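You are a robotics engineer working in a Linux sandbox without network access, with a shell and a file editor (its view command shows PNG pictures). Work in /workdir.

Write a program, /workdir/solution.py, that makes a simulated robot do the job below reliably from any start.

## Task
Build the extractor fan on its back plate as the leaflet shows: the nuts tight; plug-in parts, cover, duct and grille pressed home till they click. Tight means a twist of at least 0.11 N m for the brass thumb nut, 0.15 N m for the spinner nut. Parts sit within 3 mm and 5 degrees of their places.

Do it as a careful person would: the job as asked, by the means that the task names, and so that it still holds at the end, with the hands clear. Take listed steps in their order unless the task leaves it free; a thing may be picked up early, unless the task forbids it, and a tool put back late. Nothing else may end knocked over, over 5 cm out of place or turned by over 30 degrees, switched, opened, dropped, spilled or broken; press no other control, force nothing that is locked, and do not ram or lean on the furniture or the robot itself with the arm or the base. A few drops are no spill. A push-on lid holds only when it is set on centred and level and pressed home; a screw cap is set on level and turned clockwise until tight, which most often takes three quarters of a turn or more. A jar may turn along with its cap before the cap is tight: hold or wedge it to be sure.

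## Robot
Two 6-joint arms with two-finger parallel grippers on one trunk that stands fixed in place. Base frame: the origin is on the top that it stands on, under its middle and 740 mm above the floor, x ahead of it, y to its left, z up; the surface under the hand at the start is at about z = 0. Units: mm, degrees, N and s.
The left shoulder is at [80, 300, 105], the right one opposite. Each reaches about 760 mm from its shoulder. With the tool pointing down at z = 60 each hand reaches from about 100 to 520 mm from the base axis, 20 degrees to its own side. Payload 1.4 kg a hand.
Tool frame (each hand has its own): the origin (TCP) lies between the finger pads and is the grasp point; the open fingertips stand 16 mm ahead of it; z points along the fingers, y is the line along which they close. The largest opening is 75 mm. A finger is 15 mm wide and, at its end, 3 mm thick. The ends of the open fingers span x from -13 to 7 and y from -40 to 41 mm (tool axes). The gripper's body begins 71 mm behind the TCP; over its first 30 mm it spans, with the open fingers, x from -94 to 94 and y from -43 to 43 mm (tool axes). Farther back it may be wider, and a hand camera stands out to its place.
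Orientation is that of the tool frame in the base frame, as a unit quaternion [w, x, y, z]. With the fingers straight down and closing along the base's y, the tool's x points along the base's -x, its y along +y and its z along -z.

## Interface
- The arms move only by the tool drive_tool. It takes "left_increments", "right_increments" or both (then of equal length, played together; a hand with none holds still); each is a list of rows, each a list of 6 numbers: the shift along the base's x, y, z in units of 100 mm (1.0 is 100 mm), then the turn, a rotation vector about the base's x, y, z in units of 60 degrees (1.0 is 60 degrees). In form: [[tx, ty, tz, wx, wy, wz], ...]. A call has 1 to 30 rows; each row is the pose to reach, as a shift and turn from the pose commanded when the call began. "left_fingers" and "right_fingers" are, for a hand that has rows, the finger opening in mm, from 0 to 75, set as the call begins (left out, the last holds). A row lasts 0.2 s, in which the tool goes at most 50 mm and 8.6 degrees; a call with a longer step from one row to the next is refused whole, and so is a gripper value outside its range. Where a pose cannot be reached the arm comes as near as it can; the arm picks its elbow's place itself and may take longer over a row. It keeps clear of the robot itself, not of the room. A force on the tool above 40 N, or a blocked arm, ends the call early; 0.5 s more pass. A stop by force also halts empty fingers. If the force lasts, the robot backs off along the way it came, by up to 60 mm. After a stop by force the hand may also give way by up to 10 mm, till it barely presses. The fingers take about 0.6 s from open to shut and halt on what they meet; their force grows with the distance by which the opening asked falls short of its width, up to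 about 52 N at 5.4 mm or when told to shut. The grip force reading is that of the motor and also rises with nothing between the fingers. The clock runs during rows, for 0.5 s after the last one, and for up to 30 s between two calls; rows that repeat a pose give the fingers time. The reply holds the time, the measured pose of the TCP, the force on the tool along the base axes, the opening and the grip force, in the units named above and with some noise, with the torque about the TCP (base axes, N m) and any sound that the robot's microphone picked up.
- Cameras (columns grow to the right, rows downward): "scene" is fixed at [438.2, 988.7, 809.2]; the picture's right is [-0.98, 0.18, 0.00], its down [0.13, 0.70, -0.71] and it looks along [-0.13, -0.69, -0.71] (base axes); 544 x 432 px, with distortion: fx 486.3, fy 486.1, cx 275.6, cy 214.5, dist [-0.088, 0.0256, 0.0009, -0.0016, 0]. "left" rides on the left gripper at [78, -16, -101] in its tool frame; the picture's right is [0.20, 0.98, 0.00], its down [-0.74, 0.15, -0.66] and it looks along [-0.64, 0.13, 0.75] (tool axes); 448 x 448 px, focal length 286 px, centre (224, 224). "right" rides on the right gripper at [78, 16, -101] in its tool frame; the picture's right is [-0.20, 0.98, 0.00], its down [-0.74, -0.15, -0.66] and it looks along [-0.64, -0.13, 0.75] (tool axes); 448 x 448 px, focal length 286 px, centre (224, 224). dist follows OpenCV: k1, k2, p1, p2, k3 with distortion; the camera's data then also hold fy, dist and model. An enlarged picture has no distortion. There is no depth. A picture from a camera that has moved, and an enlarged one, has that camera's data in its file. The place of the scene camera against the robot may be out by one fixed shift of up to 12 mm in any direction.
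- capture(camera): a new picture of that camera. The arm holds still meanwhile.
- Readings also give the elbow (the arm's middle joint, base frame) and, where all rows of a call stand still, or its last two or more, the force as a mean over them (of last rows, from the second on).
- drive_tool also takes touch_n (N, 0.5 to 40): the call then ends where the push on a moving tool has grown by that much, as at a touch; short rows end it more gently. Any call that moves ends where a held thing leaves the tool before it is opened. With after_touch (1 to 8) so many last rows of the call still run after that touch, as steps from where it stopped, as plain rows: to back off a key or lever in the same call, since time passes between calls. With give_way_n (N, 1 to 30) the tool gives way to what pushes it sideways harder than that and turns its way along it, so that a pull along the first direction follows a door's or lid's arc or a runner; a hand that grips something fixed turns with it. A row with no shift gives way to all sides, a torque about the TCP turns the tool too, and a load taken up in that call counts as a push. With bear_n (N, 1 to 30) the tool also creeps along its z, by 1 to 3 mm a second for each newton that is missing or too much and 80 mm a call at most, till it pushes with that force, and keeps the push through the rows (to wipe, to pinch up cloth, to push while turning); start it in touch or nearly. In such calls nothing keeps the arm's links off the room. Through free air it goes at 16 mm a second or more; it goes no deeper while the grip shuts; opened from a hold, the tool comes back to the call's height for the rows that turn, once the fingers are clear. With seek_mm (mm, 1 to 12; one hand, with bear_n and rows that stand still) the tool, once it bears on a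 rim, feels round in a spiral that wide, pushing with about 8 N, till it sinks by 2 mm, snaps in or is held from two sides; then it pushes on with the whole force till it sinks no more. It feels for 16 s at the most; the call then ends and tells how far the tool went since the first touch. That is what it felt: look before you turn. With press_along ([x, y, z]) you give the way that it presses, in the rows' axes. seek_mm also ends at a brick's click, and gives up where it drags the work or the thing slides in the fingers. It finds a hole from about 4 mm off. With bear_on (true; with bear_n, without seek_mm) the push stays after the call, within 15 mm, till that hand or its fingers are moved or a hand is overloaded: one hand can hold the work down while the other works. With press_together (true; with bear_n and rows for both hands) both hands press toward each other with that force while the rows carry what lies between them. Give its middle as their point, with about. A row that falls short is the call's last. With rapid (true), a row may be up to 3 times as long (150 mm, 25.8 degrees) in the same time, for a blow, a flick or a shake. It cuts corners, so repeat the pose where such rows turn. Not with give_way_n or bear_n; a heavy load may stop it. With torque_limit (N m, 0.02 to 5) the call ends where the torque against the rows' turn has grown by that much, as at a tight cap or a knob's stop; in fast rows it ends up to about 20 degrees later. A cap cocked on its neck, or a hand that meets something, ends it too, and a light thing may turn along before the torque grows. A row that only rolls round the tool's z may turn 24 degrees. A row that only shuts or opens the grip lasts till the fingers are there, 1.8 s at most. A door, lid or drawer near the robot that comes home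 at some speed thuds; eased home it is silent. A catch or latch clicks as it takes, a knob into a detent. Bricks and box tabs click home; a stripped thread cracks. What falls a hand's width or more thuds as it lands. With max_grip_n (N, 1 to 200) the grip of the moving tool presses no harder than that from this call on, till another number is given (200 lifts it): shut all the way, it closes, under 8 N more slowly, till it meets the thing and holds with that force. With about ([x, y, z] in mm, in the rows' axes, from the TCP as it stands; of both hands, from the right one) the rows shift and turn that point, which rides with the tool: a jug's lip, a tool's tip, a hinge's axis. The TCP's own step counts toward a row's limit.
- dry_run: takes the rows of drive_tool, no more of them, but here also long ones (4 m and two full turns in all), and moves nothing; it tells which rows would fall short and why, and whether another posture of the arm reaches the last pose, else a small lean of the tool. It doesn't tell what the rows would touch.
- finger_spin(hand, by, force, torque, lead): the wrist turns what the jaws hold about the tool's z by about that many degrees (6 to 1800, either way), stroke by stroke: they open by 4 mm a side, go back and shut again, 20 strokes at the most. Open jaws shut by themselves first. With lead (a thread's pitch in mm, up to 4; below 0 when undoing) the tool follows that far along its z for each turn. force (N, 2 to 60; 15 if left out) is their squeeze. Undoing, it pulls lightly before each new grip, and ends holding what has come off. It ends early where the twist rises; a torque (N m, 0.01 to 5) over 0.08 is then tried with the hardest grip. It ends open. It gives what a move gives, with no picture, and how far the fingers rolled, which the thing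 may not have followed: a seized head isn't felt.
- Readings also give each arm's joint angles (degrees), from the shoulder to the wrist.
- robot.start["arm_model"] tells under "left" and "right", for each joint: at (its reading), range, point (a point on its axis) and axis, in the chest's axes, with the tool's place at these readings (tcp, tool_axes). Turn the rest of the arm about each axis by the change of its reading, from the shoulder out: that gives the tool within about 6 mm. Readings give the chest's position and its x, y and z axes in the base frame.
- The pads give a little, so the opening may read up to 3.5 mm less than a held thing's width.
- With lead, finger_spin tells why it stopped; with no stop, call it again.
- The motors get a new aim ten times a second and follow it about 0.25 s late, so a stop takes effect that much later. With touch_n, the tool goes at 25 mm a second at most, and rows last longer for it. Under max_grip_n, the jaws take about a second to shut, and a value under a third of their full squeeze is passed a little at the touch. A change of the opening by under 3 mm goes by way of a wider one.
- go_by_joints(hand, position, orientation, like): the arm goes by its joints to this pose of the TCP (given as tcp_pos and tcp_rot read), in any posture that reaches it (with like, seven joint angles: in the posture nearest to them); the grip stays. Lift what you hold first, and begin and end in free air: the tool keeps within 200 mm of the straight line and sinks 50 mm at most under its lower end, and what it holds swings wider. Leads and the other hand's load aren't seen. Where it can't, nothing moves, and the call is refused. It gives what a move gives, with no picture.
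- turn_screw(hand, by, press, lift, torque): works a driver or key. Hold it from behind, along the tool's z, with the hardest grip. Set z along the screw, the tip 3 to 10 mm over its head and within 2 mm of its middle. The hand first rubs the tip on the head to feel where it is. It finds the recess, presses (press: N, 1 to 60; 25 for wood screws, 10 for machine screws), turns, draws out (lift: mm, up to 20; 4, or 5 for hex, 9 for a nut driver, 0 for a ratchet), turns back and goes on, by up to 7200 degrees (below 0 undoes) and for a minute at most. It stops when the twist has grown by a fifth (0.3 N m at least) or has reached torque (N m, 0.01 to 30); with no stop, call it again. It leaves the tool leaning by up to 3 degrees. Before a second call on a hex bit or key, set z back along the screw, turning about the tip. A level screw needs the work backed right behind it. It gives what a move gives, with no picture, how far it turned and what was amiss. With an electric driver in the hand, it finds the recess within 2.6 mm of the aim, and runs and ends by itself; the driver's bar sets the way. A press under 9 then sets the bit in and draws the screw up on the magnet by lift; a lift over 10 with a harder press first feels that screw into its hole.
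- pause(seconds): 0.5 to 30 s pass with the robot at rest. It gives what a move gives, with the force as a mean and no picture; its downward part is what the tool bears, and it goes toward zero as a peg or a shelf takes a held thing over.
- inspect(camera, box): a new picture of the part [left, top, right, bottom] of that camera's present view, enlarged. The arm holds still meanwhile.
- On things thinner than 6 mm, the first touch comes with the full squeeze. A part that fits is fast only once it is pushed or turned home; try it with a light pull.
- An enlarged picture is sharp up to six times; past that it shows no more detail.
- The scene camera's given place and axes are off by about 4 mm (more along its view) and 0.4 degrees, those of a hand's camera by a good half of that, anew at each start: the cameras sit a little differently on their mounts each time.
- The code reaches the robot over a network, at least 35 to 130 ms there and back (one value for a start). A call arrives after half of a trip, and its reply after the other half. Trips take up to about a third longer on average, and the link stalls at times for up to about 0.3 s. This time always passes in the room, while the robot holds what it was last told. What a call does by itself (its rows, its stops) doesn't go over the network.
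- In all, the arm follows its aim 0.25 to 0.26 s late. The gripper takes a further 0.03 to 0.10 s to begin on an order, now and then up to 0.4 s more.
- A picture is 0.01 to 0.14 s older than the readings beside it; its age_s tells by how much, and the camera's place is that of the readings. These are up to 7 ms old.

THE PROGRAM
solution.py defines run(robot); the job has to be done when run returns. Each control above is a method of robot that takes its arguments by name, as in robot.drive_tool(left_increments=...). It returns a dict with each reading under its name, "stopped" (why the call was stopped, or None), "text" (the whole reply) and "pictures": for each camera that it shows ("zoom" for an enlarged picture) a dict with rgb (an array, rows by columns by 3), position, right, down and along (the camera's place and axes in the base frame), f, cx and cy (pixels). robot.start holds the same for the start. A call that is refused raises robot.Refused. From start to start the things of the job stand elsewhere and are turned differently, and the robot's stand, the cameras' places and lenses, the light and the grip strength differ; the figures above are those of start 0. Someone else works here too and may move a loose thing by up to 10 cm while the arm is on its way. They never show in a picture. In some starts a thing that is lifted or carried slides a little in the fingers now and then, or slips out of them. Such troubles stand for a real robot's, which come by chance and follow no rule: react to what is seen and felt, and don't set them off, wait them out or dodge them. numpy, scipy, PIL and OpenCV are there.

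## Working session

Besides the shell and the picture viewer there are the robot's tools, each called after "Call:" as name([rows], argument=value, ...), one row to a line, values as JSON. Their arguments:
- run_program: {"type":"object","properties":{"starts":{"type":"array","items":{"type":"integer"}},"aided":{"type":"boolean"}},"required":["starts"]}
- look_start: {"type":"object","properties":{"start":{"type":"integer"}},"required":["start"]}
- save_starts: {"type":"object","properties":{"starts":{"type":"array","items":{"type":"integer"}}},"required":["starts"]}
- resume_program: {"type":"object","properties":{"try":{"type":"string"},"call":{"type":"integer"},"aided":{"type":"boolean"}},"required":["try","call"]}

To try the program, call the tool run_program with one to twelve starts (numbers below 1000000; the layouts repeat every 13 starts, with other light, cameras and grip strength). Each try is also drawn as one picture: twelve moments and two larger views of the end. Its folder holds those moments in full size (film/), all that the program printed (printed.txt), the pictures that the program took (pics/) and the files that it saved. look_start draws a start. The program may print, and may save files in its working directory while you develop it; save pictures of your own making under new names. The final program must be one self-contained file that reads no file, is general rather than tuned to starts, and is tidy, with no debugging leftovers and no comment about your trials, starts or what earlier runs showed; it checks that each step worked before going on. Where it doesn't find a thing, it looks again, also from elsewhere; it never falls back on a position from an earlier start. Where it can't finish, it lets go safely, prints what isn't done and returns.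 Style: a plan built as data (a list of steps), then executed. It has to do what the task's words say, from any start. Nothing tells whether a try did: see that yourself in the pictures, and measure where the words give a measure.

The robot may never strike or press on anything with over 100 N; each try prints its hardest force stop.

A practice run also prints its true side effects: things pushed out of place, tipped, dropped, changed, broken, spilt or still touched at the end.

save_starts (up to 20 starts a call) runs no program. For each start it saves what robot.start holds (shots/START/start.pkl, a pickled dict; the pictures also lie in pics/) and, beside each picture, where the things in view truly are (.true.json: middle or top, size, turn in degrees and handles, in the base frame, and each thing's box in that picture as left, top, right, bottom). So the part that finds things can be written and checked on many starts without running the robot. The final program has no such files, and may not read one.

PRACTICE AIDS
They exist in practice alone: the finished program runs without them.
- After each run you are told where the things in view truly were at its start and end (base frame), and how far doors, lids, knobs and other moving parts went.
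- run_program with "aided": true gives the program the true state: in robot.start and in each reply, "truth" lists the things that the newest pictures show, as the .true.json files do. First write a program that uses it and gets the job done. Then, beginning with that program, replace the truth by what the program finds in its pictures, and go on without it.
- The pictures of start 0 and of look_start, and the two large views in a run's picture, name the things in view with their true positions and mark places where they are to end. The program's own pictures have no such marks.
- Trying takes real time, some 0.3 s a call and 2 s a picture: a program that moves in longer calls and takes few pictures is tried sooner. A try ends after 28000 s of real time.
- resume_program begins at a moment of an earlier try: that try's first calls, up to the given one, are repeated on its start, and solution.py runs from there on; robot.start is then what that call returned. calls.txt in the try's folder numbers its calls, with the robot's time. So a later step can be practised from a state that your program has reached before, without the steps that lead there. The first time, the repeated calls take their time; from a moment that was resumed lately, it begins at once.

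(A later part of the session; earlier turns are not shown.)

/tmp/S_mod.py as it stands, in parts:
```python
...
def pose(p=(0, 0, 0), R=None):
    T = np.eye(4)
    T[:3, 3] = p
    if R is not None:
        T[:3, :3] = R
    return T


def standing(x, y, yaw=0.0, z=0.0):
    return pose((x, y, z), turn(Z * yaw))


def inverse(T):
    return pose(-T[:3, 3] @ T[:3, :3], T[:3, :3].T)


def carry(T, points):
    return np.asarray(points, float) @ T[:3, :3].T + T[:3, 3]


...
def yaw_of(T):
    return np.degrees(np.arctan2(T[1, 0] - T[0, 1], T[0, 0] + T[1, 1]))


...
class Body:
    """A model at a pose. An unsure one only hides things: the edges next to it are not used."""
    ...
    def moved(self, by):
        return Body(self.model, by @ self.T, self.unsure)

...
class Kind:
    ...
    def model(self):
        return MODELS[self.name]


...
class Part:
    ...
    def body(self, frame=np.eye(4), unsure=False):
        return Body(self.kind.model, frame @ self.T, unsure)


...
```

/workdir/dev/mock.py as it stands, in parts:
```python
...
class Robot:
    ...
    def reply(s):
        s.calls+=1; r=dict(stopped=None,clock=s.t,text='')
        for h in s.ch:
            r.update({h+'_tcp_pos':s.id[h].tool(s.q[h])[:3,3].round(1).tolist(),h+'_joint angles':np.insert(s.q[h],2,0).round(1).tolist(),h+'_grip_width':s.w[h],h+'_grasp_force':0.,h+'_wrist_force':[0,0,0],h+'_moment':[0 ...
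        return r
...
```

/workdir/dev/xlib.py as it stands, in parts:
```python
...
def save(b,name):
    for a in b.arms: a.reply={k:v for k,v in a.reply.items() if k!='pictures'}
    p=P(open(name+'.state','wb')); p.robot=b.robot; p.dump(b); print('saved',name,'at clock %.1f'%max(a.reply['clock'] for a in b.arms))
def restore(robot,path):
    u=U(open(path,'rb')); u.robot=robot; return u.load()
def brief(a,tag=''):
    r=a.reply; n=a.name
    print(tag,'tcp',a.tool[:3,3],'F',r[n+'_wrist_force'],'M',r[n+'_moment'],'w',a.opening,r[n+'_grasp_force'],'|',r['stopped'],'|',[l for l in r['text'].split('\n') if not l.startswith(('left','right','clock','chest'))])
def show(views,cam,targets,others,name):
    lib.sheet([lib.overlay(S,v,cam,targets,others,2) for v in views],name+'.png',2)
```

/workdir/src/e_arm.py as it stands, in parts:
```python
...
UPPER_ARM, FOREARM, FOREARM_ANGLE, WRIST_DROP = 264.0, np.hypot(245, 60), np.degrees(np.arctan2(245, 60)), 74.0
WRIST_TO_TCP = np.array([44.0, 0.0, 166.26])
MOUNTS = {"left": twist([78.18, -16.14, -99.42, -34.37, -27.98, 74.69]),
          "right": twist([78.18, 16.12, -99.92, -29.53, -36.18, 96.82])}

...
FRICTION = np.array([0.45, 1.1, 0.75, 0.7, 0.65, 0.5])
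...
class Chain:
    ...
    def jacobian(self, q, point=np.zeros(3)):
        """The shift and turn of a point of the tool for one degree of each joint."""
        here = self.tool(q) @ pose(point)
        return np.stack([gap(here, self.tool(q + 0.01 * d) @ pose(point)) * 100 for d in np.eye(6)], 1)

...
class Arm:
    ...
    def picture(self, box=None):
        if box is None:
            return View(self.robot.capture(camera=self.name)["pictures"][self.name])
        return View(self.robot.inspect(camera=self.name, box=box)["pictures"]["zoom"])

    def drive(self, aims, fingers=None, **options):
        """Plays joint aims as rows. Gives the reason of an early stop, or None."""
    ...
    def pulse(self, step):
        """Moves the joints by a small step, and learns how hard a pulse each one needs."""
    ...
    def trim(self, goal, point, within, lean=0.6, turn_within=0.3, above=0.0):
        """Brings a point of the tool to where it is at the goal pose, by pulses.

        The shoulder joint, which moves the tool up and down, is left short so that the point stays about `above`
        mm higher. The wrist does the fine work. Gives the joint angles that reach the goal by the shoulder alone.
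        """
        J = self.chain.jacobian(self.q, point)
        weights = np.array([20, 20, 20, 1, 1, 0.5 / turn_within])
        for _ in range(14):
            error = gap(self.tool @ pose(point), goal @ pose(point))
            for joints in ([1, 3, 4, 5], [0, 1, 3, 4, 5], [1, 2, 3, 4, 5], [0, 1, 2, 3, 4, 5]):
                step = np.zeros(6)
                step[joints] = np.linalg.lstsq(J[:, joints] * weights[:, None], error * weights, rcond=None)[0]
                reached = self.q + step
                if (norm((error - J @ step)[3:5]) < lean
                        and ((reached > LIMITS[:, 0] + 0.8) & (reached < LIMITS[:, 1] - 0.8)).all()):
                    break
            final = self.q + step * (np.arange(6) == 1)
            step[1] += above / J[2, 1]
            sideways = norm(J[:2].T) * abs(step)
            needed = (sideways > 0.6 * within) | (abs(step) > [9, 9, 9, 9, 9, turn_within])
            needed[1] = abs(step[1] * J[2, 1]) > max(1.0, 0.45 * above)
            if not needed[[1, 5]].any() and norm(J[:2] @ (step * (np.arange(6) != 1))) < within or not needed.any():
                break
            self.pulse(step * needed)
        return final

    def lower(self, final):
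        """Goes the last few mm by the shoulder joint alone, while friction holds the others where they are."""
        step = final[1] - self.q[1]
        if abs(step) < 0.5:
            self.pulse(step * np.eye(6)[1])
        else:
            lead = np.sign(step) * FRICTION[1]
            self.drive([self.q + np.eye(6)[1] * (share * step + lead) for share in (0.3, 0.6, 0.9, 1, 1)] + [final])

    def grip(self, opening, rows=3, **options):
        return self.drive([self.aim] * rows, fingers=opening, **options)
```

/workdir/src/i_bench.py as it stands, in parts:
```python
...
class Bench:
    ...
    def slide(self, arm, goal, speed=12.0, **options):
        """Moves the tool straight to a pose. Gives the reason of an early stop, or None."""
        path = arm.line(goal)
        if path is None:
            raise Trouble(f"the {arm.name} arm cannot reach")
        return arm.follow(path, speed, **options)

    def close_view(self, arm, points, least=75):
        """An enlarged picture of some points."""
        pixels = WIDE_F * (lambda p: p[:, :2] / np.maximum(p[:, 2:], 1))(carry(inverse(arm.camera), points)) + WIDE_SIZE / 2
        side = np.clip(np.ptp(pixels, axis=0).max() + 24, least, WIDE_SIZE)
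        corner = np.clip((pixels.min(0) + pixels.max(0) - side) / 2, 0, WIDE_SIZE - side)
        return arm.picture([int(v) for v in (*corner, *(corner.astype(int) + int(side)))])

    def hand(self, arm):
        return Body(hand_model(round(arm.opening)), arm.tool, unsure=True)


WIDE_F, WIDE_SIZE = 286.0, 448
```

```bash
cd /workdir && cat src/f_gauge.py src/g_room.py src/h_grips.py src/i_bench.py src/j_handling.py
```

```text
# ---------------------------------------------------------------------------------------------- calibration

@dataclass
class Sighting:
    """A camera's pose in the plate's frame, as fitted to a picture taken at the joint readings q."""
    arm: Arm
    q: np.ndarray
    camera: np.ndarray
    spread: np.ndarray
    match: float


def hand_body(camera, mount, opening):
    return Body(hand_model(round(opening)), camera @ inverse(mount), unsure=True)


def plate_guesses(view, camera):
    """Poses of the plate that pairs of red and yellow patches suggest."""
    def middles(hue):
        outlines = [view.spot(camera, p, SOCKET_TOP - 2)[:, :2] for p in patches(view.hues[hue], 15)]
        return [np.array(cv2.minAreaRect(o.astype(np.float32))[0]) for o in outlines]

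    guesses = []
    for red in middles("red"):
        for yellow in middles("yellow"):
            if 30 < norm(yellow - red) < 52:
                yaw = np.degrees(np.arctan2(*(yellow - red)[::-1])) - 90
                guesses.append(standing(*red, yaw) @ standing(-SOCKET_X, 0))
    return guesses


def acquire_plate(view, camera, mount, opening):
    """The camera's pose in the plate's frame, found from a rough pose. Gives None if the plate is not seen."""
    plate, tries = [Body(PLATE, np.eye(4))], []
    for guess in plate_guesses(view, camera):
        for yaw in (0, -4, 4, -8, 8):
            rough = standing(SOCKET_X, 0, yaw) @ standing(-SOCKET_X, 0) @ inverse(guess) @ camera
            edges = expected_edges(view, rough, plate, [hand_body(rough, mount, opening)])
            if len(edges.points) > 150:
                shift, merit = best_shift(edges, rough, 12)
                tries.append((merit, rough @ pose(R=turn(np.degrees([shift[1], -shift[0], 0]) / view.f))))
    for _, rough in sorted(tries, key=lambda t: -t[0])[:3]:
        result = fit([view], rough, plate, [hand_body(rough, mount, opening)], np.eye(4), [20, 20, 20, 4, 4, 4],
                     [10, 7, 5, 3, 2, 1])
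        if result.match > 0.7 and result.count > 150:
            return inverse(result.move) @ rough, result
    return None


class Gauge:
    """Finds the flaws of both arms, and the pose of the plate, from all sightings of the plate."""

    NOISE = np.array([0.4, 0.4, 0.25, 0.05, 0.05, 0.07])

    def __init__(self, arms):
        self.arms, self.sightings, self.plate = arms, [], None
        self.mounts = {arm: (FLAW_MEAN[15:], FLAW_SPREAD[15:]) for arm in arms}

    def misses(self, state):
        to_plate = inverse(standing(*state[:3]))
        chains = {arm: Chain(arm.name, flaws) for arm, flaws in zip(self.arms, state[3:].reshape(len(self.arms), -1))}
        misses = [(chain.flaws - np.r_[FLAW_MEAN[:15], self.mounts[arm][0]]) / np.r_[FLAW_SPREAD[:15], self.mounts[arm][1]]
                  for arm, chain in chains.items()]
        misses += [(chain.tool(arm.home)[:3, 3] - arm.ideal.tool(arm.home)[:3, 3]) / 3 for arm, chain in chains.items()]
        misses += [twist_of(to_plate @ chains[s.arm].camera(s.q) @ inverse(s.camera)) / np.hypot(s.spread, self.NOISE)
                   for s in self.sightings]
        return np.concatenate(misses)

    def solve(self):
        if self.plate is None:
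            first = self.sightings[0]
            self.plate = first.arm.chain.camera(first.q) @ inverse(first.camera)
        state = np.concatenate([self.plate[:2, 3], [yaw_of(self.plate)]] + [arm.chain.flaws for arm in self.arms])
        state = adjust(self.misses, state, 3)
        self.plate = standing(*state[:3])
        for arm, flaws in zip(self.arms, state[3:].reshape(len(self.arms), -1)):
            arm.chain = Chain(arm.name, flaws)
        return state


# ---------------------------------------------------------------------------------------------- free space

TRAVEL_HEIGHT, TRAVEL_MARGIN = 105.0, 25.0


def arm_balls(chain, q):
    """Balls (x, y, z, radius) that cover the arm behind the hand: the camera and wrist first, the upper arm last."""
    (shoulder, elbow, joint, middle), T = chain.skeleton(q)
    aside = -16 * chain.side
    hand = carry(T, [(84, aside, -108), (50, aside, -118), (18, aside, -122), (-44, 0, -120)])
    links = [a + (b - a) * share for a, b in ((joint, elbow), (elbow, shoulder)) for share in (0, 0.2, 0.4, 0.6, 0.8)]
    return np.c_[np.vstack([hand, middle, links]), [22, 16, 16, 48, 42, 42, 36, 36, 36, 42, 50, 42, 38, 38, 42]]


def distance_to(bodies, points, radii=0.0, limit=40.0):
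    """The least distance, up to limit, between some balls and some bodies."""
    radii = np.broadcast_to(radii, len(points))
    low, high = points.min(0) - radii.max(), points.max(0) + radii.max()
    for body in bodies:
        model, middle = body.model, body.middle
        if norm(middle - np.clip(middle, low, high)) < model.reach + limit:
            own = (points - body.T[:3, 3]) @ body.T[:3, :3]
            to_box = norm(own - np.clip(own, model.low, model.high))
            near = to_box - radii < limit
            if near.any():
                apart = model.distance(own[near])
                limit = min(limit, (np.where(to_box[near] > 0, np.maximum(apart, to_box[near]), apart) - radii[near]).min())
    return limit


@dataclass
class Space:
    """What one arm must keep clear of, with its fingers at some opening and a load (a body in the tool's frame)."""
    arm: Arm
    bodies: list
    other_arm: np.ndarray
    opening: float
    load: Body = None

    def points(self, T):
        cloud = hand_model(round(self.opening)).cloud
        return carry(T, cloud if self.load is None else np.vstack([cloud, carry(self.load.T, self.load.model.cloud)]))

    def measure(self, q):
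        """The clearance from all things, the height of the hand's or the load's lowest point, and the tool's place."""
        T, balls = self.arm.chain.tool(q), arm_balls(self.arm.chain, q)
        points = self.points(T)
        behind_fingers = np.flatnonzero(hand_model(round(self.opening)).cloud[:, 2] < -40)
        clear = min(distance_to(self.bodies, points), distance_to(self.bodies, balls[:10, :3], balls[:10, 3]),
                    (balls[:10, 2] - balls[:10, 3]).min() - 4, points[behind_fingers, 2].min() - 4)
        coarse = np.c_[points[::12], np.full(len(points[::12]), 8.0)]
        for one, other in ((np.vstack([coarse, balls]), self.other_arm), (np.vstack([coarse, balls[:4]]), balls[11:])):
            clear = min(clear, (norm(one[:, None, :3] - other[:, :3]) - one[:, 3:] - other[:, 3]).min())
        return clear, points[:, 2].min(), T[:3, 3]

    def free(self, q, margin=TRAVEL_MARGIN, height=TRAVEL_MARGIN):
        if q is None:
            return False
        clear, low, _ = self.measure(q)
        return clear >= margin and low >= height

    def raised(self, q, height, reach=np.inf):
        """Joint angles that lift everything held to the height, drawn in to reach, with as little tilt as will do."""
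        T = self.arm.chain.tool(q)
        out = (T[:3, 3] - T[:3, :3] @ WRIST_TO_TCP - self.arm.chain.base) * (1, 1, 0)
        T = shifted(T, -unit(out) * max(0, norm(out) - reach))
        for tilt in range(0, 61, 6):
            tilted = pose(T[:3, 3], turn(np.cross(unit(out), Z) * tilt) @ T[:3, :3])
            lifted = self.arm.chain.solve(shifted(tilted, Z * max(0, height - self.points(tilted)[:, 2].min())))
            if lifted is not None:
                return lifted
        return q

    def route(self, start, goal):
        """A path of joint angles that runs high and clear of everything, or None."""
        ends = [self.measure(q) for q in (start, goal)]

        def passable(path):
            for q in path[::-1]:
                clear, low, at = self.measure(q)
                if (clear < min(TRAVEL_MARGIN, *(c - 3 + 0.12 * norm(at - p) for c, _, p in ends))
                        or low < min(TRAVEL_HEIGHT, *(h - 12 + 0.6 * norm((at - p)[:2]) for _, h, p in ends))):
                    return False
            return True

        def vias():
            yield []
            for height, reach in ((120, np.inf), (160, np.inf), (130, 330), (220, np.inf), (190, 270), (300, 330)):
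                first, last = self.raised(start, height, reach), self.raised(goal, height, reach)
                yield from ([first, last], [first, np.r_[first[:4], last[4:]], last], [first, np.r_[last[:4], first[4:]], last])
                yield [self.raised(start, 120), first, last, self.raised(goal, 120)]

        for via in vias():
            corners = [start, *via, goal]
            path = np.concatenate([np.linspace(a, b, int(abs(b - a).max() / 3) + 2)[1:] for a, b in zip(corners, corners[1:])])
            if passable(path):
                return list(path)
        return None


# ---------------------------------------------------------------------------------------------- grips

@dataclass
class Hold:
    """A place to grip a part: where the fingertips' middle goes, the way they close (an azimuth) and the width."""
    at: tuple
    azimuth: float
    width: float
    cost: float = 0.0


def all_round(height, width):
    return [Hold((0, 0, height), azimuth, width) for azimuth in range(0, 360, 12)]


def across_box(height, along_x, along_y):
    return [Hold((0, 0, height), azimuth, along_y if azimuth % 180 else along_x) for azimuth in range(0, 360, 90)]


@dataclass(eq=False)
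class Kind:
    """A kind of part. It looks the same after a turn by `period` degrees (0: any turn)."""
    name: str
    count: int
    period: float
    hues: tuple
    holds: list

    @property
    def model(self):
        return MODELS[self.name]


KINDS = {kind.name: kind for kind in (
    Kind("grommet", 3, 0, ("grey",), all_round(2.5, 16)),
    Kind("motor", 1, 120, ("grey", "wood"), all_round(18, 42)),
    Kind("thumb nut", 3, 0, ("yellow", "wood"), all_round(10, 17)),
    Kind("damp sensor", 1, 180, ("grey",), across_box(12, 20, 18)),
    Kind("timer", 1, 180, ("red",), across_box(14, 28, 16)),
    Kind("capacitor", 1, 0, ("yellow", "wood"), all_round(15, 18)),
    Kind("cover", 1, 180, ("grey",), [Hold((0, y, 20), azimuth, 44, abs(y) / 3)
                                      for y in (0, -25, 25, -48, 48) for azimuth in (0, 180)]),
    Kind("impeller", 1, 60, ("blue",), all_round(19.5, 38.5)),
    Kind("spinner nut", 1, 0, ("grey",), all_round(3, 26)),
    Kind("duct", 1, 0, ("grey",), [Hold(61 * heading(azimuth) + 72 * Z, azimuth + flip, 3)
                                   for azimuth in range(0, 360, 12) for flip in (0, 180)]),
    Kind("grille", 1, 0, ("grey",), all_round(12.5, 34.5)))}


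@dataclass(eq=False)
class Part:
    """A part and its pose: in the base frame when loose, the tool's when held, and the plate's when fitted."""
    kind: Kind
    T: np.ndarray
    merit: float = 0.0

    def body(self, frame=np.eye(4), unsure=False):
        return Body(self.kind.model, frame @ self.T, unsure)


@dataclass(eq=False)
class Grip:
    """The tool's pose in a part's frame, and how far back along the fingers its approach begins."""
    kind: Kind
    T: np.ndarray
    tilt: float
    width: float
    back: float
    cost: float

    @property
    def opening(self):
        return min(75.0, self.width + 16)

    @cached_property
    def fits(self):
        """Whether the open hand is clear of the part itself."""
        hand = hand_model(round(self.opening))
        return min(self.kind.model.distance(carry(self.T, hand.cloud)).min(),
                   hand.distance(carry(inverse(self.T), self.kind.model.cloud)).min()) > 1.2


TILTS = (0, 8, -8, 16, -16, 24, -24, 31, -31, 38, -38, 44, -44, 50, -50)


@lru_cache(None)
def grips_of(kind):
    """The grips of a kind of part, the upright ones first. A grip is tilted about the line along which it closes."""
    grips = []
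    for hold in kind.holds:
        for tilt in TILTS:
            R = turn(Z * (hold.azimuth - 90)) @ turn(Y * tilt) @ DOWN
            tcp = np.array(hold.at, float) - R @ (0, 0, TIP - 4)
            tcp[2] += hold.at[2] - min((tcp + R @ (x, 0, TIP))[2] for x in (FINGER[0][1], 7))
            back = min(kind.model.high[2] - hold.at[2] + 15, 38) / -R[2, 2]
            grips.append(Grip(kind, pose(tcp, R), tilt, hold.width, back, abs(tilt) + hold.cost))
    return sorted(grips, key=lambda grip: grip.cost)


# ---------------------------------------------------------------------------------------------- bench

class Trouble(Exception):
    """A step did not work out."""


class Bench:
    """What is known of the table and the things on it, and the moves between them."""

    def __init__(self, robot):
        self.robot = robot
        self.arms = self.left, self.right = Arm(robot, "left"), Arm(robot, "right")
        self.gauge = Gauge(self.arms)
        self.plate, self.leaflet = None, None
        self.loose, self.fitted = [], []

    def fixtures(self):
        bodies = [Body(MAST, np.eye(4), True)] + [Body(ARM_FOOT, pose(arm.chain.base * (1, 1, 0)), True) for arm in self.arms]
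        return bodies + ([] if self.leaflet is None else [Body(LEAFLET, self.leaflet, True)])

    def assembly(self, unsure=False):
        if self.plate is None:
            return []
        return [Body(PLATE, self.plate, unsure)] + [part.body(self.plate, unsure) for part in self.fitted]

    def scenery(self, but=None, unsure=False):
        return self.fixtures() + self.assembly(unsure) + [part.body(unsure=unsure) for part in self.loose if part is not but]

    def other(self, arm):
        return self.right if arm is self.left else self.left

    def space(self, arm, opening=None, load=None, but=None):
        other, load = self.other(arm), load or arm.held
        return Space(arm, self.scenery(but), arm_balls(other.chain, other.q), arm.opening if opening is None else opening,
                     load and load.body())

    def travel(self, arm, goal, fingers=None):
        """Moves an arm through free air to some joint angles."""
        path = self.space(arm, max(arm.opening, fingers or 0)).route(arm.q, goal)
        if path is None:
            raise Trouble(f"the {arm.name} arm has no clear way")
        arm.anchor()
        if arm.follow(path, fingers=fingers):
            raise Trouble(f"the {arm.name} arm was stopped on its way")

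    def slide(self, arm, goal, speed=12.0, **options):
        """Moves the tool straight to a pose. Gives the reason of an early stop, or None."""
        path = arm.line(goal)
        if path is None:
            raise Trouble(f"the {arm.name} arm cannot reach")
        return arm.follow(path, speed, **options)

    def close_view(self, arm, points, least=75):
        """An enlarged picture of some points."""
        pixels = WIDE_F * (lambda p: p[:, :2] / np.maximum(p[:, 2:], 1))(carry(inverse(arm.camera), points)) + WIDE_SIZE / 2
        side = np.clip(np.ptp(pixels, axis=0).max() + 24, least, WIDE_SIZE)
        corner = np.clip((pixels.min(0) + pixels.max(0) - side) / 2, 0, WIDE_SIZE - side)
        return arm.picture([int(v) for v in (*corner, *(corner.astype(int) + int(side)))])

    def hand(self, arm):
        return Body(hand_model(round(arm.opening)), arm.tool, unsure=True)


WIDE_F, WIDE_SIZE = 286.0, 448


# ---------------------------------------------------------------------------------------------- handling

def limit_cost(q):
    """Grows as joints come near their limits."""
    room = np.minimum(q - LIMITS[:, 0], LIMITS[:, 1] - q)
    return np.maximum(0, 10 - room).sum() + abs(q[5]) / 25


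def way_cost(space, poses, least):
    """The cost of passing through some poses of the tool, or None if one is out of reach or has too little room."""
    joints = [space.arm.chain.solve(T, 3.0) for T in poses]
    if any(q is None for q in joints):
        return None
    clear = np.inf
    for q in joints:
        clear = min(clear, space.measure(q)[0])
        if clear < least:
            return None
    return max(limit_cost(q) for q in joints) + 40 / (clear + 1)


def backed(T, by):
    return T @ pose((0, 0, -by))


class Handler(Bench):
    """Picks parts up and puts them down."""

    def choose_grip(self, arm, part, most_tilt, onward=lambda grip: 0.0):
        """The best grip on a loose part, with its cost; onward tells the cost of what follows, or None."""
        best = (None, np.inf)
        for grip in grips_of(part.kind):
            if grip.cost >= best[1]:
                break
            T = part.T @ grip.T
            if abs(grip.tilt) > most_tilt or arm.chain.solve(T) is None or not grip.fits:
                continue
            cost = way_cost(self.space(arm, grip.opening, but=part), [backed(T, grip.back * s) for s in (0, 0.5, 1)], 3.0)
            if cost is not None and grip.cost + cost < best[1]:
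                after = onward(grip)
                if after is not None and grip.cost + cost + after < best[1]:
                    best = (grip, grip.cost + cost + after)
        return best

    def measure_loose(self, arm, part, span):
        """Fits a loose part to a close picture. Gives its pose and the fit."""
        body, camera = part.body(), arm.camera
        view = self.close_view(arm, carry(part.T, np.vstack([body.model.corners + span * d for d in (X, -X, Y, -Y)])))
        others = [self.hand(arm)] + self.scenery(but=part, unsure=True)
        edges = expected_edges(view, camera, [body], others)
        if len(edges.points) < 12:
            return part.T, Fit(np.eye(4), 0, 0, np.ones(6))
        scale = view.f / norm(body.middle - camera[:3, 3])
        shift, _ = best_shift(edges, camera, span * scale)
        at = view.project(carry(inverse(camera), body.middle)) + shift
        body = body.moved(pose(view.spot(camera, at, body.middle[2]) - body.middle))
        result = fit([view], camera, [body], others, pose(body.middle), [4, 4, 1.5, 0.3, 0.3, 6], [3, 2, 1.2, 0.8])
        self.last = (view, camera, body.moved(result.move), others)
        return result.move @ body.T, result

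    def pick(self, arm, part, grip):
        """Grips a loose part and lifts it clear."""
        self.travel(arm, arm.chain.solve(backed(part.T @ grip.T, grip.back), 1.0), grip.opening)
        T, result = self.measure_loose(arm, part, 12)
        if result.match < 0.55:
            raise Trouble(f"the {part.kind.name} is not where it was")
        T = standing(*T[:2, 3], yaw_of(T if part.kind.period else part.T), T[2, 3])
        goal = T @ grip.T
        self.slide(arm, shifted(goal, Z * 3))
        final = arm.trim(goal, np.array([0, 0, TIP - 4]), 0.6, lean=1.0, turn_within=1.0, above=2.0)
        arm.lower(final)
        arm.grip(grip.width + 3, 2)
        arm.grip(0, 4)
        arm.held = Part(part.kind, inverse(arm.tool) @ T)
        arm.held.T[1, 3] = inverse(grip.T)[1, 3]
        self.loose.remove(part)
        self.slide(arm, backed(arm.tool, grip.back))
```

```bash
cd /workdir && cat dev/xlib.py dev/lib.py dev/mock.py; cat solution.py; cat runs/016_start4/calls.txt; cat runs/016_start4/printed.txt
```

```text
"""Helpers for experiments: from xlib import *"""
import sys,os,pickle,time,json; sys.path.insert(0,'/workdir/dev')
from mock import S,NAMES,lib
globals().update({k:v for k,v in vars(S).items() if not k.startswith('__')})
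def gaze(chain,target,yaw,pitch,lean,dist,pix=(0,-.45)):
    out=(target-chain.base); az=np.degrees(np.arctan2(out[1],out[0]))
    R=turn(Z*az)@turn(-Y*pitch)@turn(X*lean)@turn(Z*yaw)@DOWN
    return chain.solve(pose(target-R@carry(chain.mount,unit(np.array([*pix,1.]))*dist),R),4)
def park(a,az): return a.chain.solve(pose(a.chain.base+heading(az)*200+Z*165,turn(Z*az)@turn(-Y*8)@DOWN))
def truth_parts(b,layout):
    for t in json.load(open(f'/workdir/shots/{layout}/pics/000_scene.true.json'))['things']:
        T=standing(*t['centre'][:2],t['yaw'])
        if 'leaflet' in t['name']: b.leaflet=T
        else: b.loose.append(Part(KINDS[NAMES[t['name']]],T@pose((0,-11*(t['name']=='fan motor'),0))))
class P(pickle.Pickler):
    def persistent_id(s,o):
        if o is s.robot: return 'robot'
        if isinstance(o,Kind): return o.name
class U(pickle.Unpickler):
    def persistent_load(s,i): return s.robot if i=='robot' else KINDS[i]
def save(b,name):
    for a in b.arms: a.reply={k:v for k,v in a.reply.items() if k!='pictures'}
    p=P(open(name+'.state','wb')); p.robot=b.robot; p.dump(b); print('saved',name,'at clock %.1f'%max(a.reply['clock'] for a in b.arms))
def restore(robot,path):
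    u=U(open(path,'rb')); u.robot=robot; return u.load()
def brief(a,tag=''):
    r=a.reply; n=a.name
    print(tag,'tcp',a.tool[:3,3],'F',r[n+'_wrist_force'],'M',r[n+'_moment'],'w',a.opening,r[n+'_grasp_force'],'|',r['stopped'],'|',[l for l in r['text'].split('\n') if not l.startswith(('left','right','clock','chest'))])
def show(views,cam,targets,others,name):
    lib.sheet([lib.overlay(S,v,cam,targets,others,2) for v in views],name+'.png',2)
import glob,types,sys,numpy as np,cv2
from PIL import Image
def source(): return ''.join(open(f).read() for f in sorted(glob.glob('/workdir/src/*.py')))
def load():
    open('/tmp/S_mod.py','w').write(source()); sys.path.insert(0,'/tmp'); sys.dont_write_bytecode=True
    import S_mod; return S_mod
np.set_printoptions(precision=2,suppress=True,linewidth=200)
def overlay(S,view,cam,targets,others,scale=1,col=(0,255,255),im=None):
    if im is None: im=cv2.resize(view.rgb,None,fx=scale,fy=scale,interpolation=cv2.INTER_CUBIC)
    e=S.expected_edges(view,cam,targets,others)
    if len(e.points):
        for p in e.pixels(cam)[0]:
            x,y=np.round((p+.5)*scale-.5).astype(int); im[y,x]=col
            if scale>=2: im[y-1:y+1,x-1:x+1]=col
    return im
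def sheet(ims,out,cols=3):
    h=max(i.shape[0] for i in ims);w=max(i.shape[1] for i in ims);rows=-(-len(ims)//cols)
    W=np.zeros((h*rows,w*cols,3),np.uint8)
    for k,i in enumerate(ims): W[k//cols*h:k//cols*h+i.shape[0],k%cols*w:k%cols*w+i.shape[1]]=i
    Image.fromarray(W).save(out)
"""Offline stand-in for the robot: kinematics, dead bands, ray-cast pictures. Catches crashes only."""
import sys,json,runpy,os,time; sys.path.insert(0,'/workdir/dev')
import lib,numpy as np,cv2; S=lib.load()
from scipy.spatial.transform import Rotation
NAMES={'motor grommet':'grommet','fan motor':'motor','impeller':'impeller','brass thumb nut':'thumb nut','spinner nut':'spinner nut','motor capacitor':'capacitor','timer module':'timer','damp sensor':'damp sensor','wiring cover':'cover','fan duct':'duct','fan grille':'grille'}
def truth_bodies(truth):
    out=[]
    for t in truth:
        T=S.standing(*t['centre'][:2],t['yaw'])
        if 'leaflet' in t['name']: out.append(S.Body(S.LEAFLET,T))
        elif t['name'] in NAMES: out.append(S.Body(S.MODELS[NAMES[t['name']]],T@S.pose((0,-11*(t['name']=='fan motor'),0))))
    return out
class Robot:
    class Refused(Exception): pass
    def __init__(s,n,plate=(376,212,-92)):
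        rng=np.random.default_rng(n); s.truth=json.load(open(f'/workdir/shots/{n%13}/pics/000_scene.true.json'))['things']
        s.bodies=truth_bodies(s.truth)+[S.Body(S.PLATE,S.standing(*plate)),S.Body(S.MAST,np.eye(4))]+[S.Body(S.ARM_FOOT,S.pose((60,y,0))) for y in(300,-300)]
        s.ch={h:S.Chain(h,S.FLAW_MEAN+rng.normal(size=21)*S.FLAW_SPREAD*.6) for h in('left','right')}; s.id={h:S.Chain(h) for h in s.ch}
        s.q={h:np.array([.6,24.7,76.4,79.1,89.2,.7]) for h in s.ch}; s.cmd={h:s.id[h].tool(s.q[h]) for h in s.ch}; s.w={h:75. for h in s.ch}; s.t=0; s.calls=0
        s.start=s.reply(); s.start['truth']=s.truth
    def reply(s):
        s.calls+=1; r=dict(stopped=None,clock=s.t,text='')
        for h in s.ch:
            r.update({h+'_tcp_pos':s.id[h].tool(s.q[h])[:3,3].round(1).tolist(),h+'_joint angles':np.insert(s.q[h],2,0).round(1).tolist(),h+'_grip_width':s.w[h],h+'_grasp_force':0.,h+'_wrist_force':[0,0,0],h+'_moment':[0,0,0]})
        return r
    def step(s,h,T):
        q=s.id[h].solve(T,-.01); assert q is not None,'row out of reach'
        e=q-s.q[h]; s.q[h]=s.q[h]+np.sign(e)*np.maximum(abs(e)-S.FRICTION,0); s.t+=.2
    def drive_tool(s,**k):
        for h in s.ch:
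            rows=k.get(h+'_increments')
            if rows is None: continue
            assert 1<=len(rows)<=30; s.w[h]=k.get(h+'_fingers',s.w[h]); last=s.cmd[h]
            for r in rows:
                T=S.pose(s.cmd[h][:3,3]+np.array(r[:3])*100,S.turn(np.array(r[3:])*60)@s.cmd[h][:3,:3]); g=S.gap(last,T); last=T
                if S.norm(g[:3])>50 or S.norm(g[3:])>8.6: raise s.Refused(f'step too long {g}')
                s.step(h,T)
            s.cmd[h]=last
        s.t+=.6; return s.reply()
    def go_by_joints(s,hand,position,orientation,like=None):
        s.cmd[hand]=S.pose(position,Rotation.from_quat(np.roll(orientation,-1)).as_matrix()); s.step(hand,s.cmd[hand]); return s.reply()
    def pause(s,seconds): s.t+=seconds; return s.reply()
    def render(s,h,f,c):
        cam=s.ch[h].camera(s.q[h]); u,v=np.meshgrid(np.arange(448)+.5,np.arange(448)+.5); rays=S.unit(np.stack([(u-c[0])/f,(v-c[1])/f,1+0*u],-1).reshape(-1,3))@cam[:3,:3].T
        _,t,_=S.cast(s.bodies+[S.Body(S.hand_model(round(s.w[h])),s.ch[h].tool(s.q[h]))],cam[:3,3],rays); rd=s.id[h].camera(s.q[h])
        return dict(rgb=cv2.GaussianBlur((np.exp(t)-8).reshape(448,448,3),(0,0),.6).clip(0,255).astype(np.uint8),f=f,cx=c[0],cy=c[1],position=rd[:3,3],right=rd[:3,0],down=rd[:3,1],along=rd[:3,2])
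    def capture(s,camera): return dict(pictures={camera:s.render(camera,285.5,(224,224))})
    def inspect(s,camera,box):
        k=448/max(box[2]-box[0],box[3]-box[1]); return dict(pictures=dict(zoom=s.render(camera,285.5*k,((224-box[0])*k,(224-box[1])*k))))
if __name__=='__main__':
    os.makedirs('/tmp/mock',exist_ok=True); os.chdir('/tmp/mock'); r=Robot(int(sys.argv[1])); t=time.time()
    runpy.run_path('/workdir/solution.py')['run'](r); print('mock done: sim',r.t,'calls',r.calls,'real',time.time()-t, [r.ch[h].flaws for h in r.ch])
import sys; sys.path.insert(0,'/workdir/dev')
from xlib import *
def run(robot):
    b=restore(robot,'/workdir/runs/015_start4/cal.state'); b.__class__=Handler; L,R=b.arms
    part=[p for p in b.loose if p.kind.name=='grommet'][0]
    t=time.time(); grip,cost=b.choose_grip(L,part,0); print(grip.tilt,cost,time.time()-t)
    d0=L.drive
    def drive(aims,fingers=None,**o):
        r=d0(aims,fingers,**o); print('   drive',len(aims),'q-aim',L.q-aims[-1],'tip',carry(L.tool,(0,0,16))); return r
    L.drive=drive
    b.pick(L,part,grip); brief(L,'picked'); v,c,body,o=b.last; show([v],c,[body],o,'pre'); print(body.T[:3,3],L.held.T)
    goal=b.plate@pose(STUDS[1]+Z*(STUD_TOP+10))@pose(R=turn(Z*90)@DOWN); goal=shifted(goal,Z*17)
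    b.travel(L,L.chain.solve(goal)); brief(L,'hover')
    del L.drive; save(b,'g1')
    vs=[L.picture(),b.close_view(L,carry(L.tool,[(0,0,0),(0,0,45),(0,20,20),(0,-20,20)]))]
    show(vs,L.camera,[Body(PLATE,b.plate),L.held.body(L.tool)],[b.hand(L)],'hover')
1 1.6 s drive_tool
2 4.2 s drive_tool
3 5.0 s go_by_joints
4 6.6 s drive_tool
5 9.2 s drive_tool
6 10.0 s go_by_joints
7 12.9 s drive_tool
8 15.3 s drive_tool
9 15.3 s capture
10 22.6 s drive_tool
11 22.6 s capture
12 28.1 s drive_tool
13 28.2 s capture
14 35.9 s drive_tool
15 36.9 s drive_tool
16 37.0 s capture
17 41.1 s drive_tool
18 41.2 s capture
19 49.7 s drive_tool
20 50.8 s drive_tool
21 50.9 s capture
22 57.9 s drive_tool
23 58.0 s inspect
24 59.9 s drive_tool
25 60.9 s drive_tool
26 61.9 s drive_tool
27 63.0 s drive_tool
28 64.2 s drive_tool
29 66.0 s drive_tool
30 68.1 s drive_tool
31 71.9 s drive_tool
32 72.0 s capture
33 72.1 s inspect
0 2.8798618403491445 0.24773383140563965
   drive 30 q-aim [ 0.19  0.22  0.12  0.05  0.27 -0.26] tip [269.68 340.12  23.91]
   drive 6 q-aim [-0.13  0.57 -0.11  0.19 -0.06 -0.02] tip [269.03 340.08   4.78]
   drive 2 q-aim [-0.02  0.03 -0.02 -0.16  0.01 -0.  ] tip [271.51 340.68   4.31]
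   drive 2 q-aim [ 0.09  0.02  0.02  0.02  0.03 -0.  ] tip [270.57 339.85   4.35]
   drive 2 q-aim [-0.    0.55  0.02  0.01  0.   -0.  ] tip [268.89 339.52   1.33]
   drive 2 q-aim [ 0.01  0.54 -0.    0.   -0.    0.  ] tip [269.09 339.52   1.42]
   drive 4 q-aim [-0.02  0.53 -0.01  0.02 -0.08 -0.  ] tip [269.11 339.37   1.51]
   drive 7 q-aim [ 0.04 -0.08  0.36 -0.2  -0.01  0.03] tip [268.44 339.14  22.94]
picked tcp [268.78 339.27  38.93] F [-1.5, -0.8, -1.0] M [0.0, -0.06, 0.01] w 14.5 57.1 | None | []
[270.2  340.02   0.65] [[-0.    1.    0.02 -1.24]
 [ 1.    0.   -0.    0.  ]
 [-0.    0.02 -1.   16.82]
 [ 0.    0.    0.    1.  ]]
   drive 14 q-aim [ 0.06  0.06  0.12 -0.01 -0.22 -0.15] tip [357.33 257.03  52.31]
hover tcp [357.38 257.09  68.31] F [0.9, 0.0, -0.1] M [-0.03, 0.01, -0.04] w 14.5 56.9 | None | []
saved g1 at clock 71.9
```

View /workdir/runs/016_start4/hover.png

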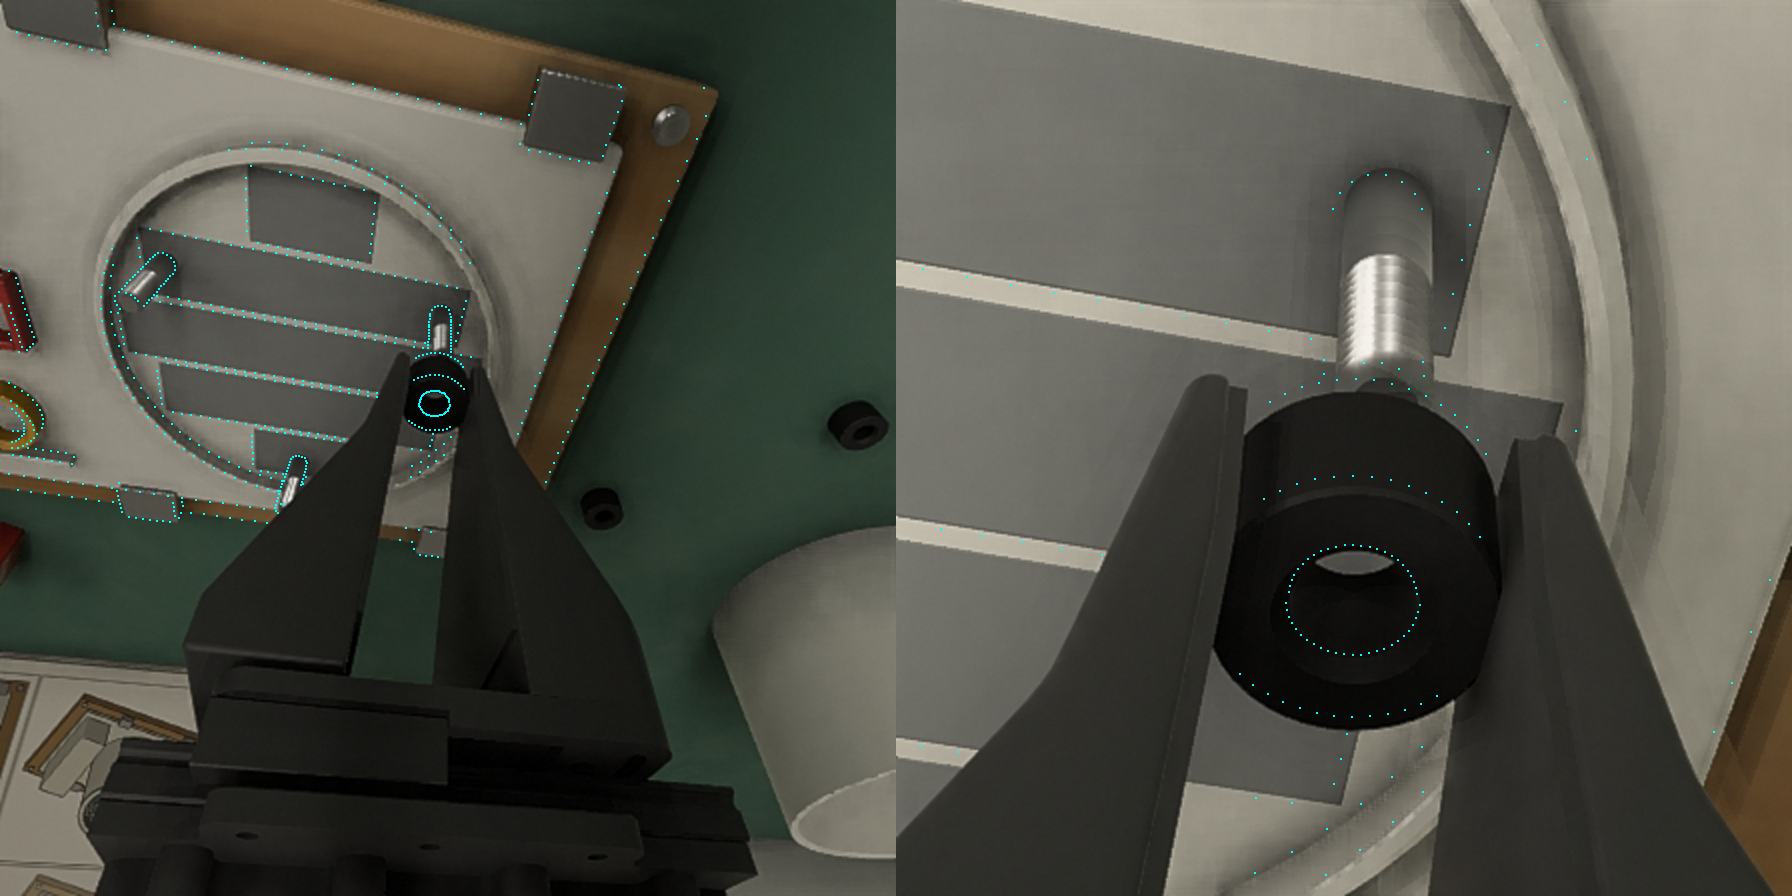

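```bash
cd /workdir && python - <<'E'
import re
s=open('src/e_arm.py').read()
old=s[s.index('    def lower(self, final):'):s.index('    def grip(self')]
new='''    def lower(self, shoulder):
        """Goes the last few mm by the shoulder joint alone, while friction holds the others where they are."""
        only = np.eye(6)[1]
        step = shoulder - self.q[1]
        if abs(step) > 1.0:
            lead = 0.55 * np.sign(step) * FRICTION[1]
            self.drive([self.q + only * (share * step + lead) for share in (0.4, 0.7, 0.9, 1, 1)] + [self.q + only * step])
        else:
            self.pulse(only * step)

'''
s=s.replace(old,new)
s=s.replace("final = self.q + step * (np.arange(6) == 1)\n","shoulder = self.q[1] + step[1]\n").replace("        return final\n","        return shoulder\n").replace("Gives the joint angles that reach the goal by the shoulder alone.","Gives the angle of the shoulder at which the goal is reached.")
s=s.replace("WRIST_TO_TCP = np.array([44.0, 0.0, 166.26])\n","WRIST_TO_TCP = np.array([44.0, 0.0, 166.26])\nWIDE_F, WIDE_SIZE = 286.0, 448\n")
open('src/e_arm.py','w').write(s)
s=open('src/i_bench.py').read()
s=s.replace("\n\nWIDE_F, WIDE_SIZE = 286.0, 448\n","")
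open('src/i_bench.py','w').write(s)
E
cat > src/k_fitting.py <<'E'


# ---------------------------------------------------------------------------------------------- fitting

class Fitter(Handler):
    """Brings held parts home on the plate."""

    def sight(self, arm, plate, at):
        """Fits the work and the held part to new pictures. Gives the plate's pose as this hand sees it now."""
        camera, tool, held = arm.camera, arm.tool, arm.held
        corners = carry(tool @ held.T, held.kind.model.corners)
        views = [arm.picture(), self.close_view(arm, np.vstack([corners, carry(plate, at)]))]
        work = [Body(PLATE, plate)] + [part.body(plate) for part in self.fitted]
        around = [self.hand(arm)] + [part.body(unsure=True) for part in self.loose]
        found = fit(views, camera, work, around + [held.body(tool, unsure=True)], plate @ pose(at), [3, 3, 3, 0.7, 0.7, 0.7],
                    [3, 2, 1.2, 0.8])
        work = [body.moved(found.move) for body in work]
        grip = fit(views[1:], camera, [held.body(tool)], around + work, tool @ pose(held.T[:3, 3]), [2, 1.5, 1.5, 0.7, 1.5, 1.5],
                   [2.5, 1.5, 1, 0.6])
        held.T = inverse(tool) @ grip.move @ tool @ held.T
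        self.last = (views, camera, work + [held.body(tool)], around, found, grip)
        return found.move @ plate
E
cat >> dev/xlib.py <<'E'
def report(b,arm,plate,seat,name=None):
    views,cam,t,o,f,g=b.last; rel=inverse(plate@seat)@arm.tool@arm.held.T
    print('  sight work %.2f'%f.match,f.spread,'held %.2f'%g.match,g.spread[:3],'in hand',arm.held.T[:3,3],'| rel',rel[:3,3],'lean',np.degrees(rel[:2,2]),'yaw %.1f'%yaw_of(rel))
    if name: show(views,cam,t,o,name)
    return rel
E
cat > solution.py <<'E'
import sys; sys.path.insert(0,'/workdir/dev')
from xlib import *
def run(robot):
    b=restore(robot,'/workdir/runs/016_start4/g1.state'); b.__class__=Fitter; L,R=b.arms
    seat=pose(STUDS[1]+Z*DECK); plate=b.plate
    def goal(h):
        rel=inverse(plate@seat)@L.tool@L.held.T
        return plate@seat@standing(0,0,yaw_of(rel),h)@inverse(L.held.T)
    plate=b.sight(L,plate,STUDS[1]+Z*STUD_TOP); report(b,L,plate,seat,'s0')
    sh=L.trim(goal(24),L.held.T[:3,3],0.15,above=4); print('clock',L.reply['clock'])
    plate=b.sight(L,plate,STUDS[1]+Z*STUD_TOP); report(b,L,plate,seat,'s1')
    sh=L.trim(goal(24),L.held.T[:3,3],0.15,above=4); print('clock',L.reply['clock'])
    J=L.chain.jacobian(L.q,L.held.T[:3,3]); L.lower(sh-4/J[2,1]); brief(L,'in')
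    plate=b.sight(L,plate,STUDS[1]+Z*STUD_TOP); report(b,L,plate,seat,'s2')
    b.slide(L,goal(-2),6); brief(L,'down')
    plate=b.sight(L,plate,STUDS[1]+Z*STUD_TOP); report(b,L,plate,seat,'s3')
    print([t for t in L.reply.get('truth',[]) if 'grommet' in t['name']])
    save(b,'g2')
E
```

```text
(no output)
```

Call:
resume_program(try="016_start4", call=31, aided=true)

```text
start 4: the program ran to its end; ended at 91 s after 21 calls; force stops 0; side effects: xf grommet0 is still touched; picture: runs/017_start4/film.png
truly, at the start (base frame, mm): motor grommet middle [271.0, 340.0, 5.0], turned 106.0 degrees; motor grommet middle [439.0, 341.0, 5.0], turned 10.0 degrees; motor grommet middle [379.0, 416.0, 5.0], turned 18.0 degrees; fan motor middle [120.0, -8.0, 39.0], turned 154.0 degrees; impeller middle [459.0, -1.0, 15.0], turned 180.0 degrees; brass thumb nut middle [278.0, -38.0, 11.0], turned 77.0 degrees; brass thumb nut middle [280.0, -176.0, 11.0], turned 101.0 degrees; brass thumb nut middle [101.0, 134.0, 11.0], turned -10.0 degrees; spinner nut middle [345.0, -160.0, 10.0], turned 105.0 degrees; motor capacitor middle [280.0, 68.0, 16.0], turned 81.0 degrees; timer module middle [517.0, 86.0, 15.0], turned -21.0 degrees; damp sensor middle [633.0, -142.0, 13.0], turned -95.0 degrees; wiring cover middle [452.0, -134.0, 21.0], turned -93.0 degrees; fan duct middle [488.0, 490.0, 46.0], turned -9.0 degrees; fan grille middle [219.0, 571.0, 12.0], turned 62.0 degrees; fan leaflet middle [711.0, 186.0, 133.0], turned -89.0 degrees
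truly, at the end (base frame, mm): motor grommet middle [358.0, 258.0, 29.0], turned 91.0 degrees; motor grommet middle [439.0, 341.0, 5.0], turned 10.0 degrees; motor grommet middle [379.0, 416.0, 5.0], turned 18.0 degrees; fan motor middle [120.0, -8.0, 39.0], turned 154.0 degrees; impeller middle [459.0, -1.0, 15.0], turned 180.0 degrees; brass thumb nut middle [278.0, -38.0, 11.0], turned 77.0 degrees; brass thumb nut middle [280.0, -176.0, 11.0], turned 101.0 degrees; brass thumb nut middle [101.0, 134.0, 11.0], turned -10.0 degrees; spinner nut middle [345.0, -160.0, 10.0], turned 105.0 degrees; motor capacitor middle [280.0, 68.0, 16.0], turned 81.0 degrees; timer module middle [517.0, 86.0, 15.0], turned -21.0 degrees; damp sensor middle [633.0, -142.0, 13.0], turned -95.0 degrees; wiring cover middle [452.0, -134.0, 21.0], turned -93.0 degrees; fan duct middle [488.0, 490.0, 46.0], turned -9.0 degrees; fan grille middle [219.0, 571.0, 12.0], turned 62.0 degrees; fan leaflet middle [711.0, 186.0, 133.0], turned -89.0 degrees
  sight work 0.88 [0.08 0.08 0.15 0.11 0.09 0.06] held 0.72 [0.38 0.14 0.52] in hand [-1.62  0.08 15.82] | rel [ 0.89  1.13 34.61] lean [-0.15 -1.96] yaw 179.7
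clock 76.0
  sight work 0.89 [0.1  0.08 0.15 0.11 0.11 0.06] held 0.75 [0.36 0.12 0.5 ] in hand [-1.6   0.06 15.74] | rel [ 0.29  1.02 26.72] lean [ 0.21 -1.12] yaw 179.7
clock 85.5
in tcp [355.81 258.09  55.92] F [-2.7, -0.1, -0.5] M [-0.03, 0.0, -0.03] w 14.8 56.9 | None | []
  sight work 0.90 [0.1  0.08 0.15 0.11 0.12 0.06] held 0.76 [0.36 0.12 0.5 ] in hand [-1.57  0.05 15.66] | rel [-0.58 -0.45 22.12] lean [-0.13 -0.18] yaw 179.9
down tcp [356.08 257.59  39.1 ] F [3.0, 0.9, 6.8] M [0.06, 0.03, -0.03] w 14.8 56.6 | None | []
  sight work 0.91 [0.12 0.08 0.13 0.11 0.13 0.07] held 0.89 [0.42 0.13 0.64] in hand [-1.59  0.04 15.59] | rel [-0.29 -0.78  5.7 ] lean [ 0.13 -1.39] yaw 179.8
[{'name': 'motor grommet', 'centre': [358.0, 258.0, 29.0], 'size': [16.0, 16.0, 10.0], 'yaw': 91.0, 'tilt': 1, 'foot_top_z': [24.0, 34.0]}, {'name': 'motor grommet', 'centre': [439.0, 341.0, 5.0], 'size': [16.0, 16.0, 10.0], 'yaw': 10.0, 'tilt': 0, 'foot_top_z': [0.0, 10.0]}, {'name': 'motor grommet', 'centre': [379.0, 416.0, 5.0], 'size': [16.0, 16.0, 10.0], 'yaw': 18.0, 'tilt': 0, 'foot_top_z': [0.0, 10.0]}]
saved g2 at clock 90.9
```

```bash
cd /workdir && cat runs/017_start4/calls.txt | tail -22 | tr '\n' ';'; python - <<'E'
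from PIL import Image
ims=[Image.open(f'runs/017_start4/s{k}.png').crop((896,0,1792,896)).resize((672,672)) for k in range(4)]
W=Image.new('RGB',(1344,1344))
for k,i in enumerate(ims): W.paste(i,(k%2*672,k//2*672))
W.save('/tmp/m.png')
E
```

```text
31 71.7 s drive_tool;32 71.8 s capture;33 72.0 s inspect;34 73.9 s drive_tool;35 75.0 s drive_tool;36 76.0 s drive_tool;37 76.1 s capture;38 76.2 s inspect;39 78.3 s drive_tool;40 79.3 s drive_tool;41 80.3 s drive_tool;42 81.4 s drive_tool;43 82.4 s drive_tool;44 83.4 s drive_tool;45 84.4 s drive_tool;46 85.5 s drive_tool;47 87.3 s drive_tool;48 87.4 s capture;49 87.5 s inspect;50 90.9 s drive_tool;51 91.0 s capture;52 91.1 s inspect;
```

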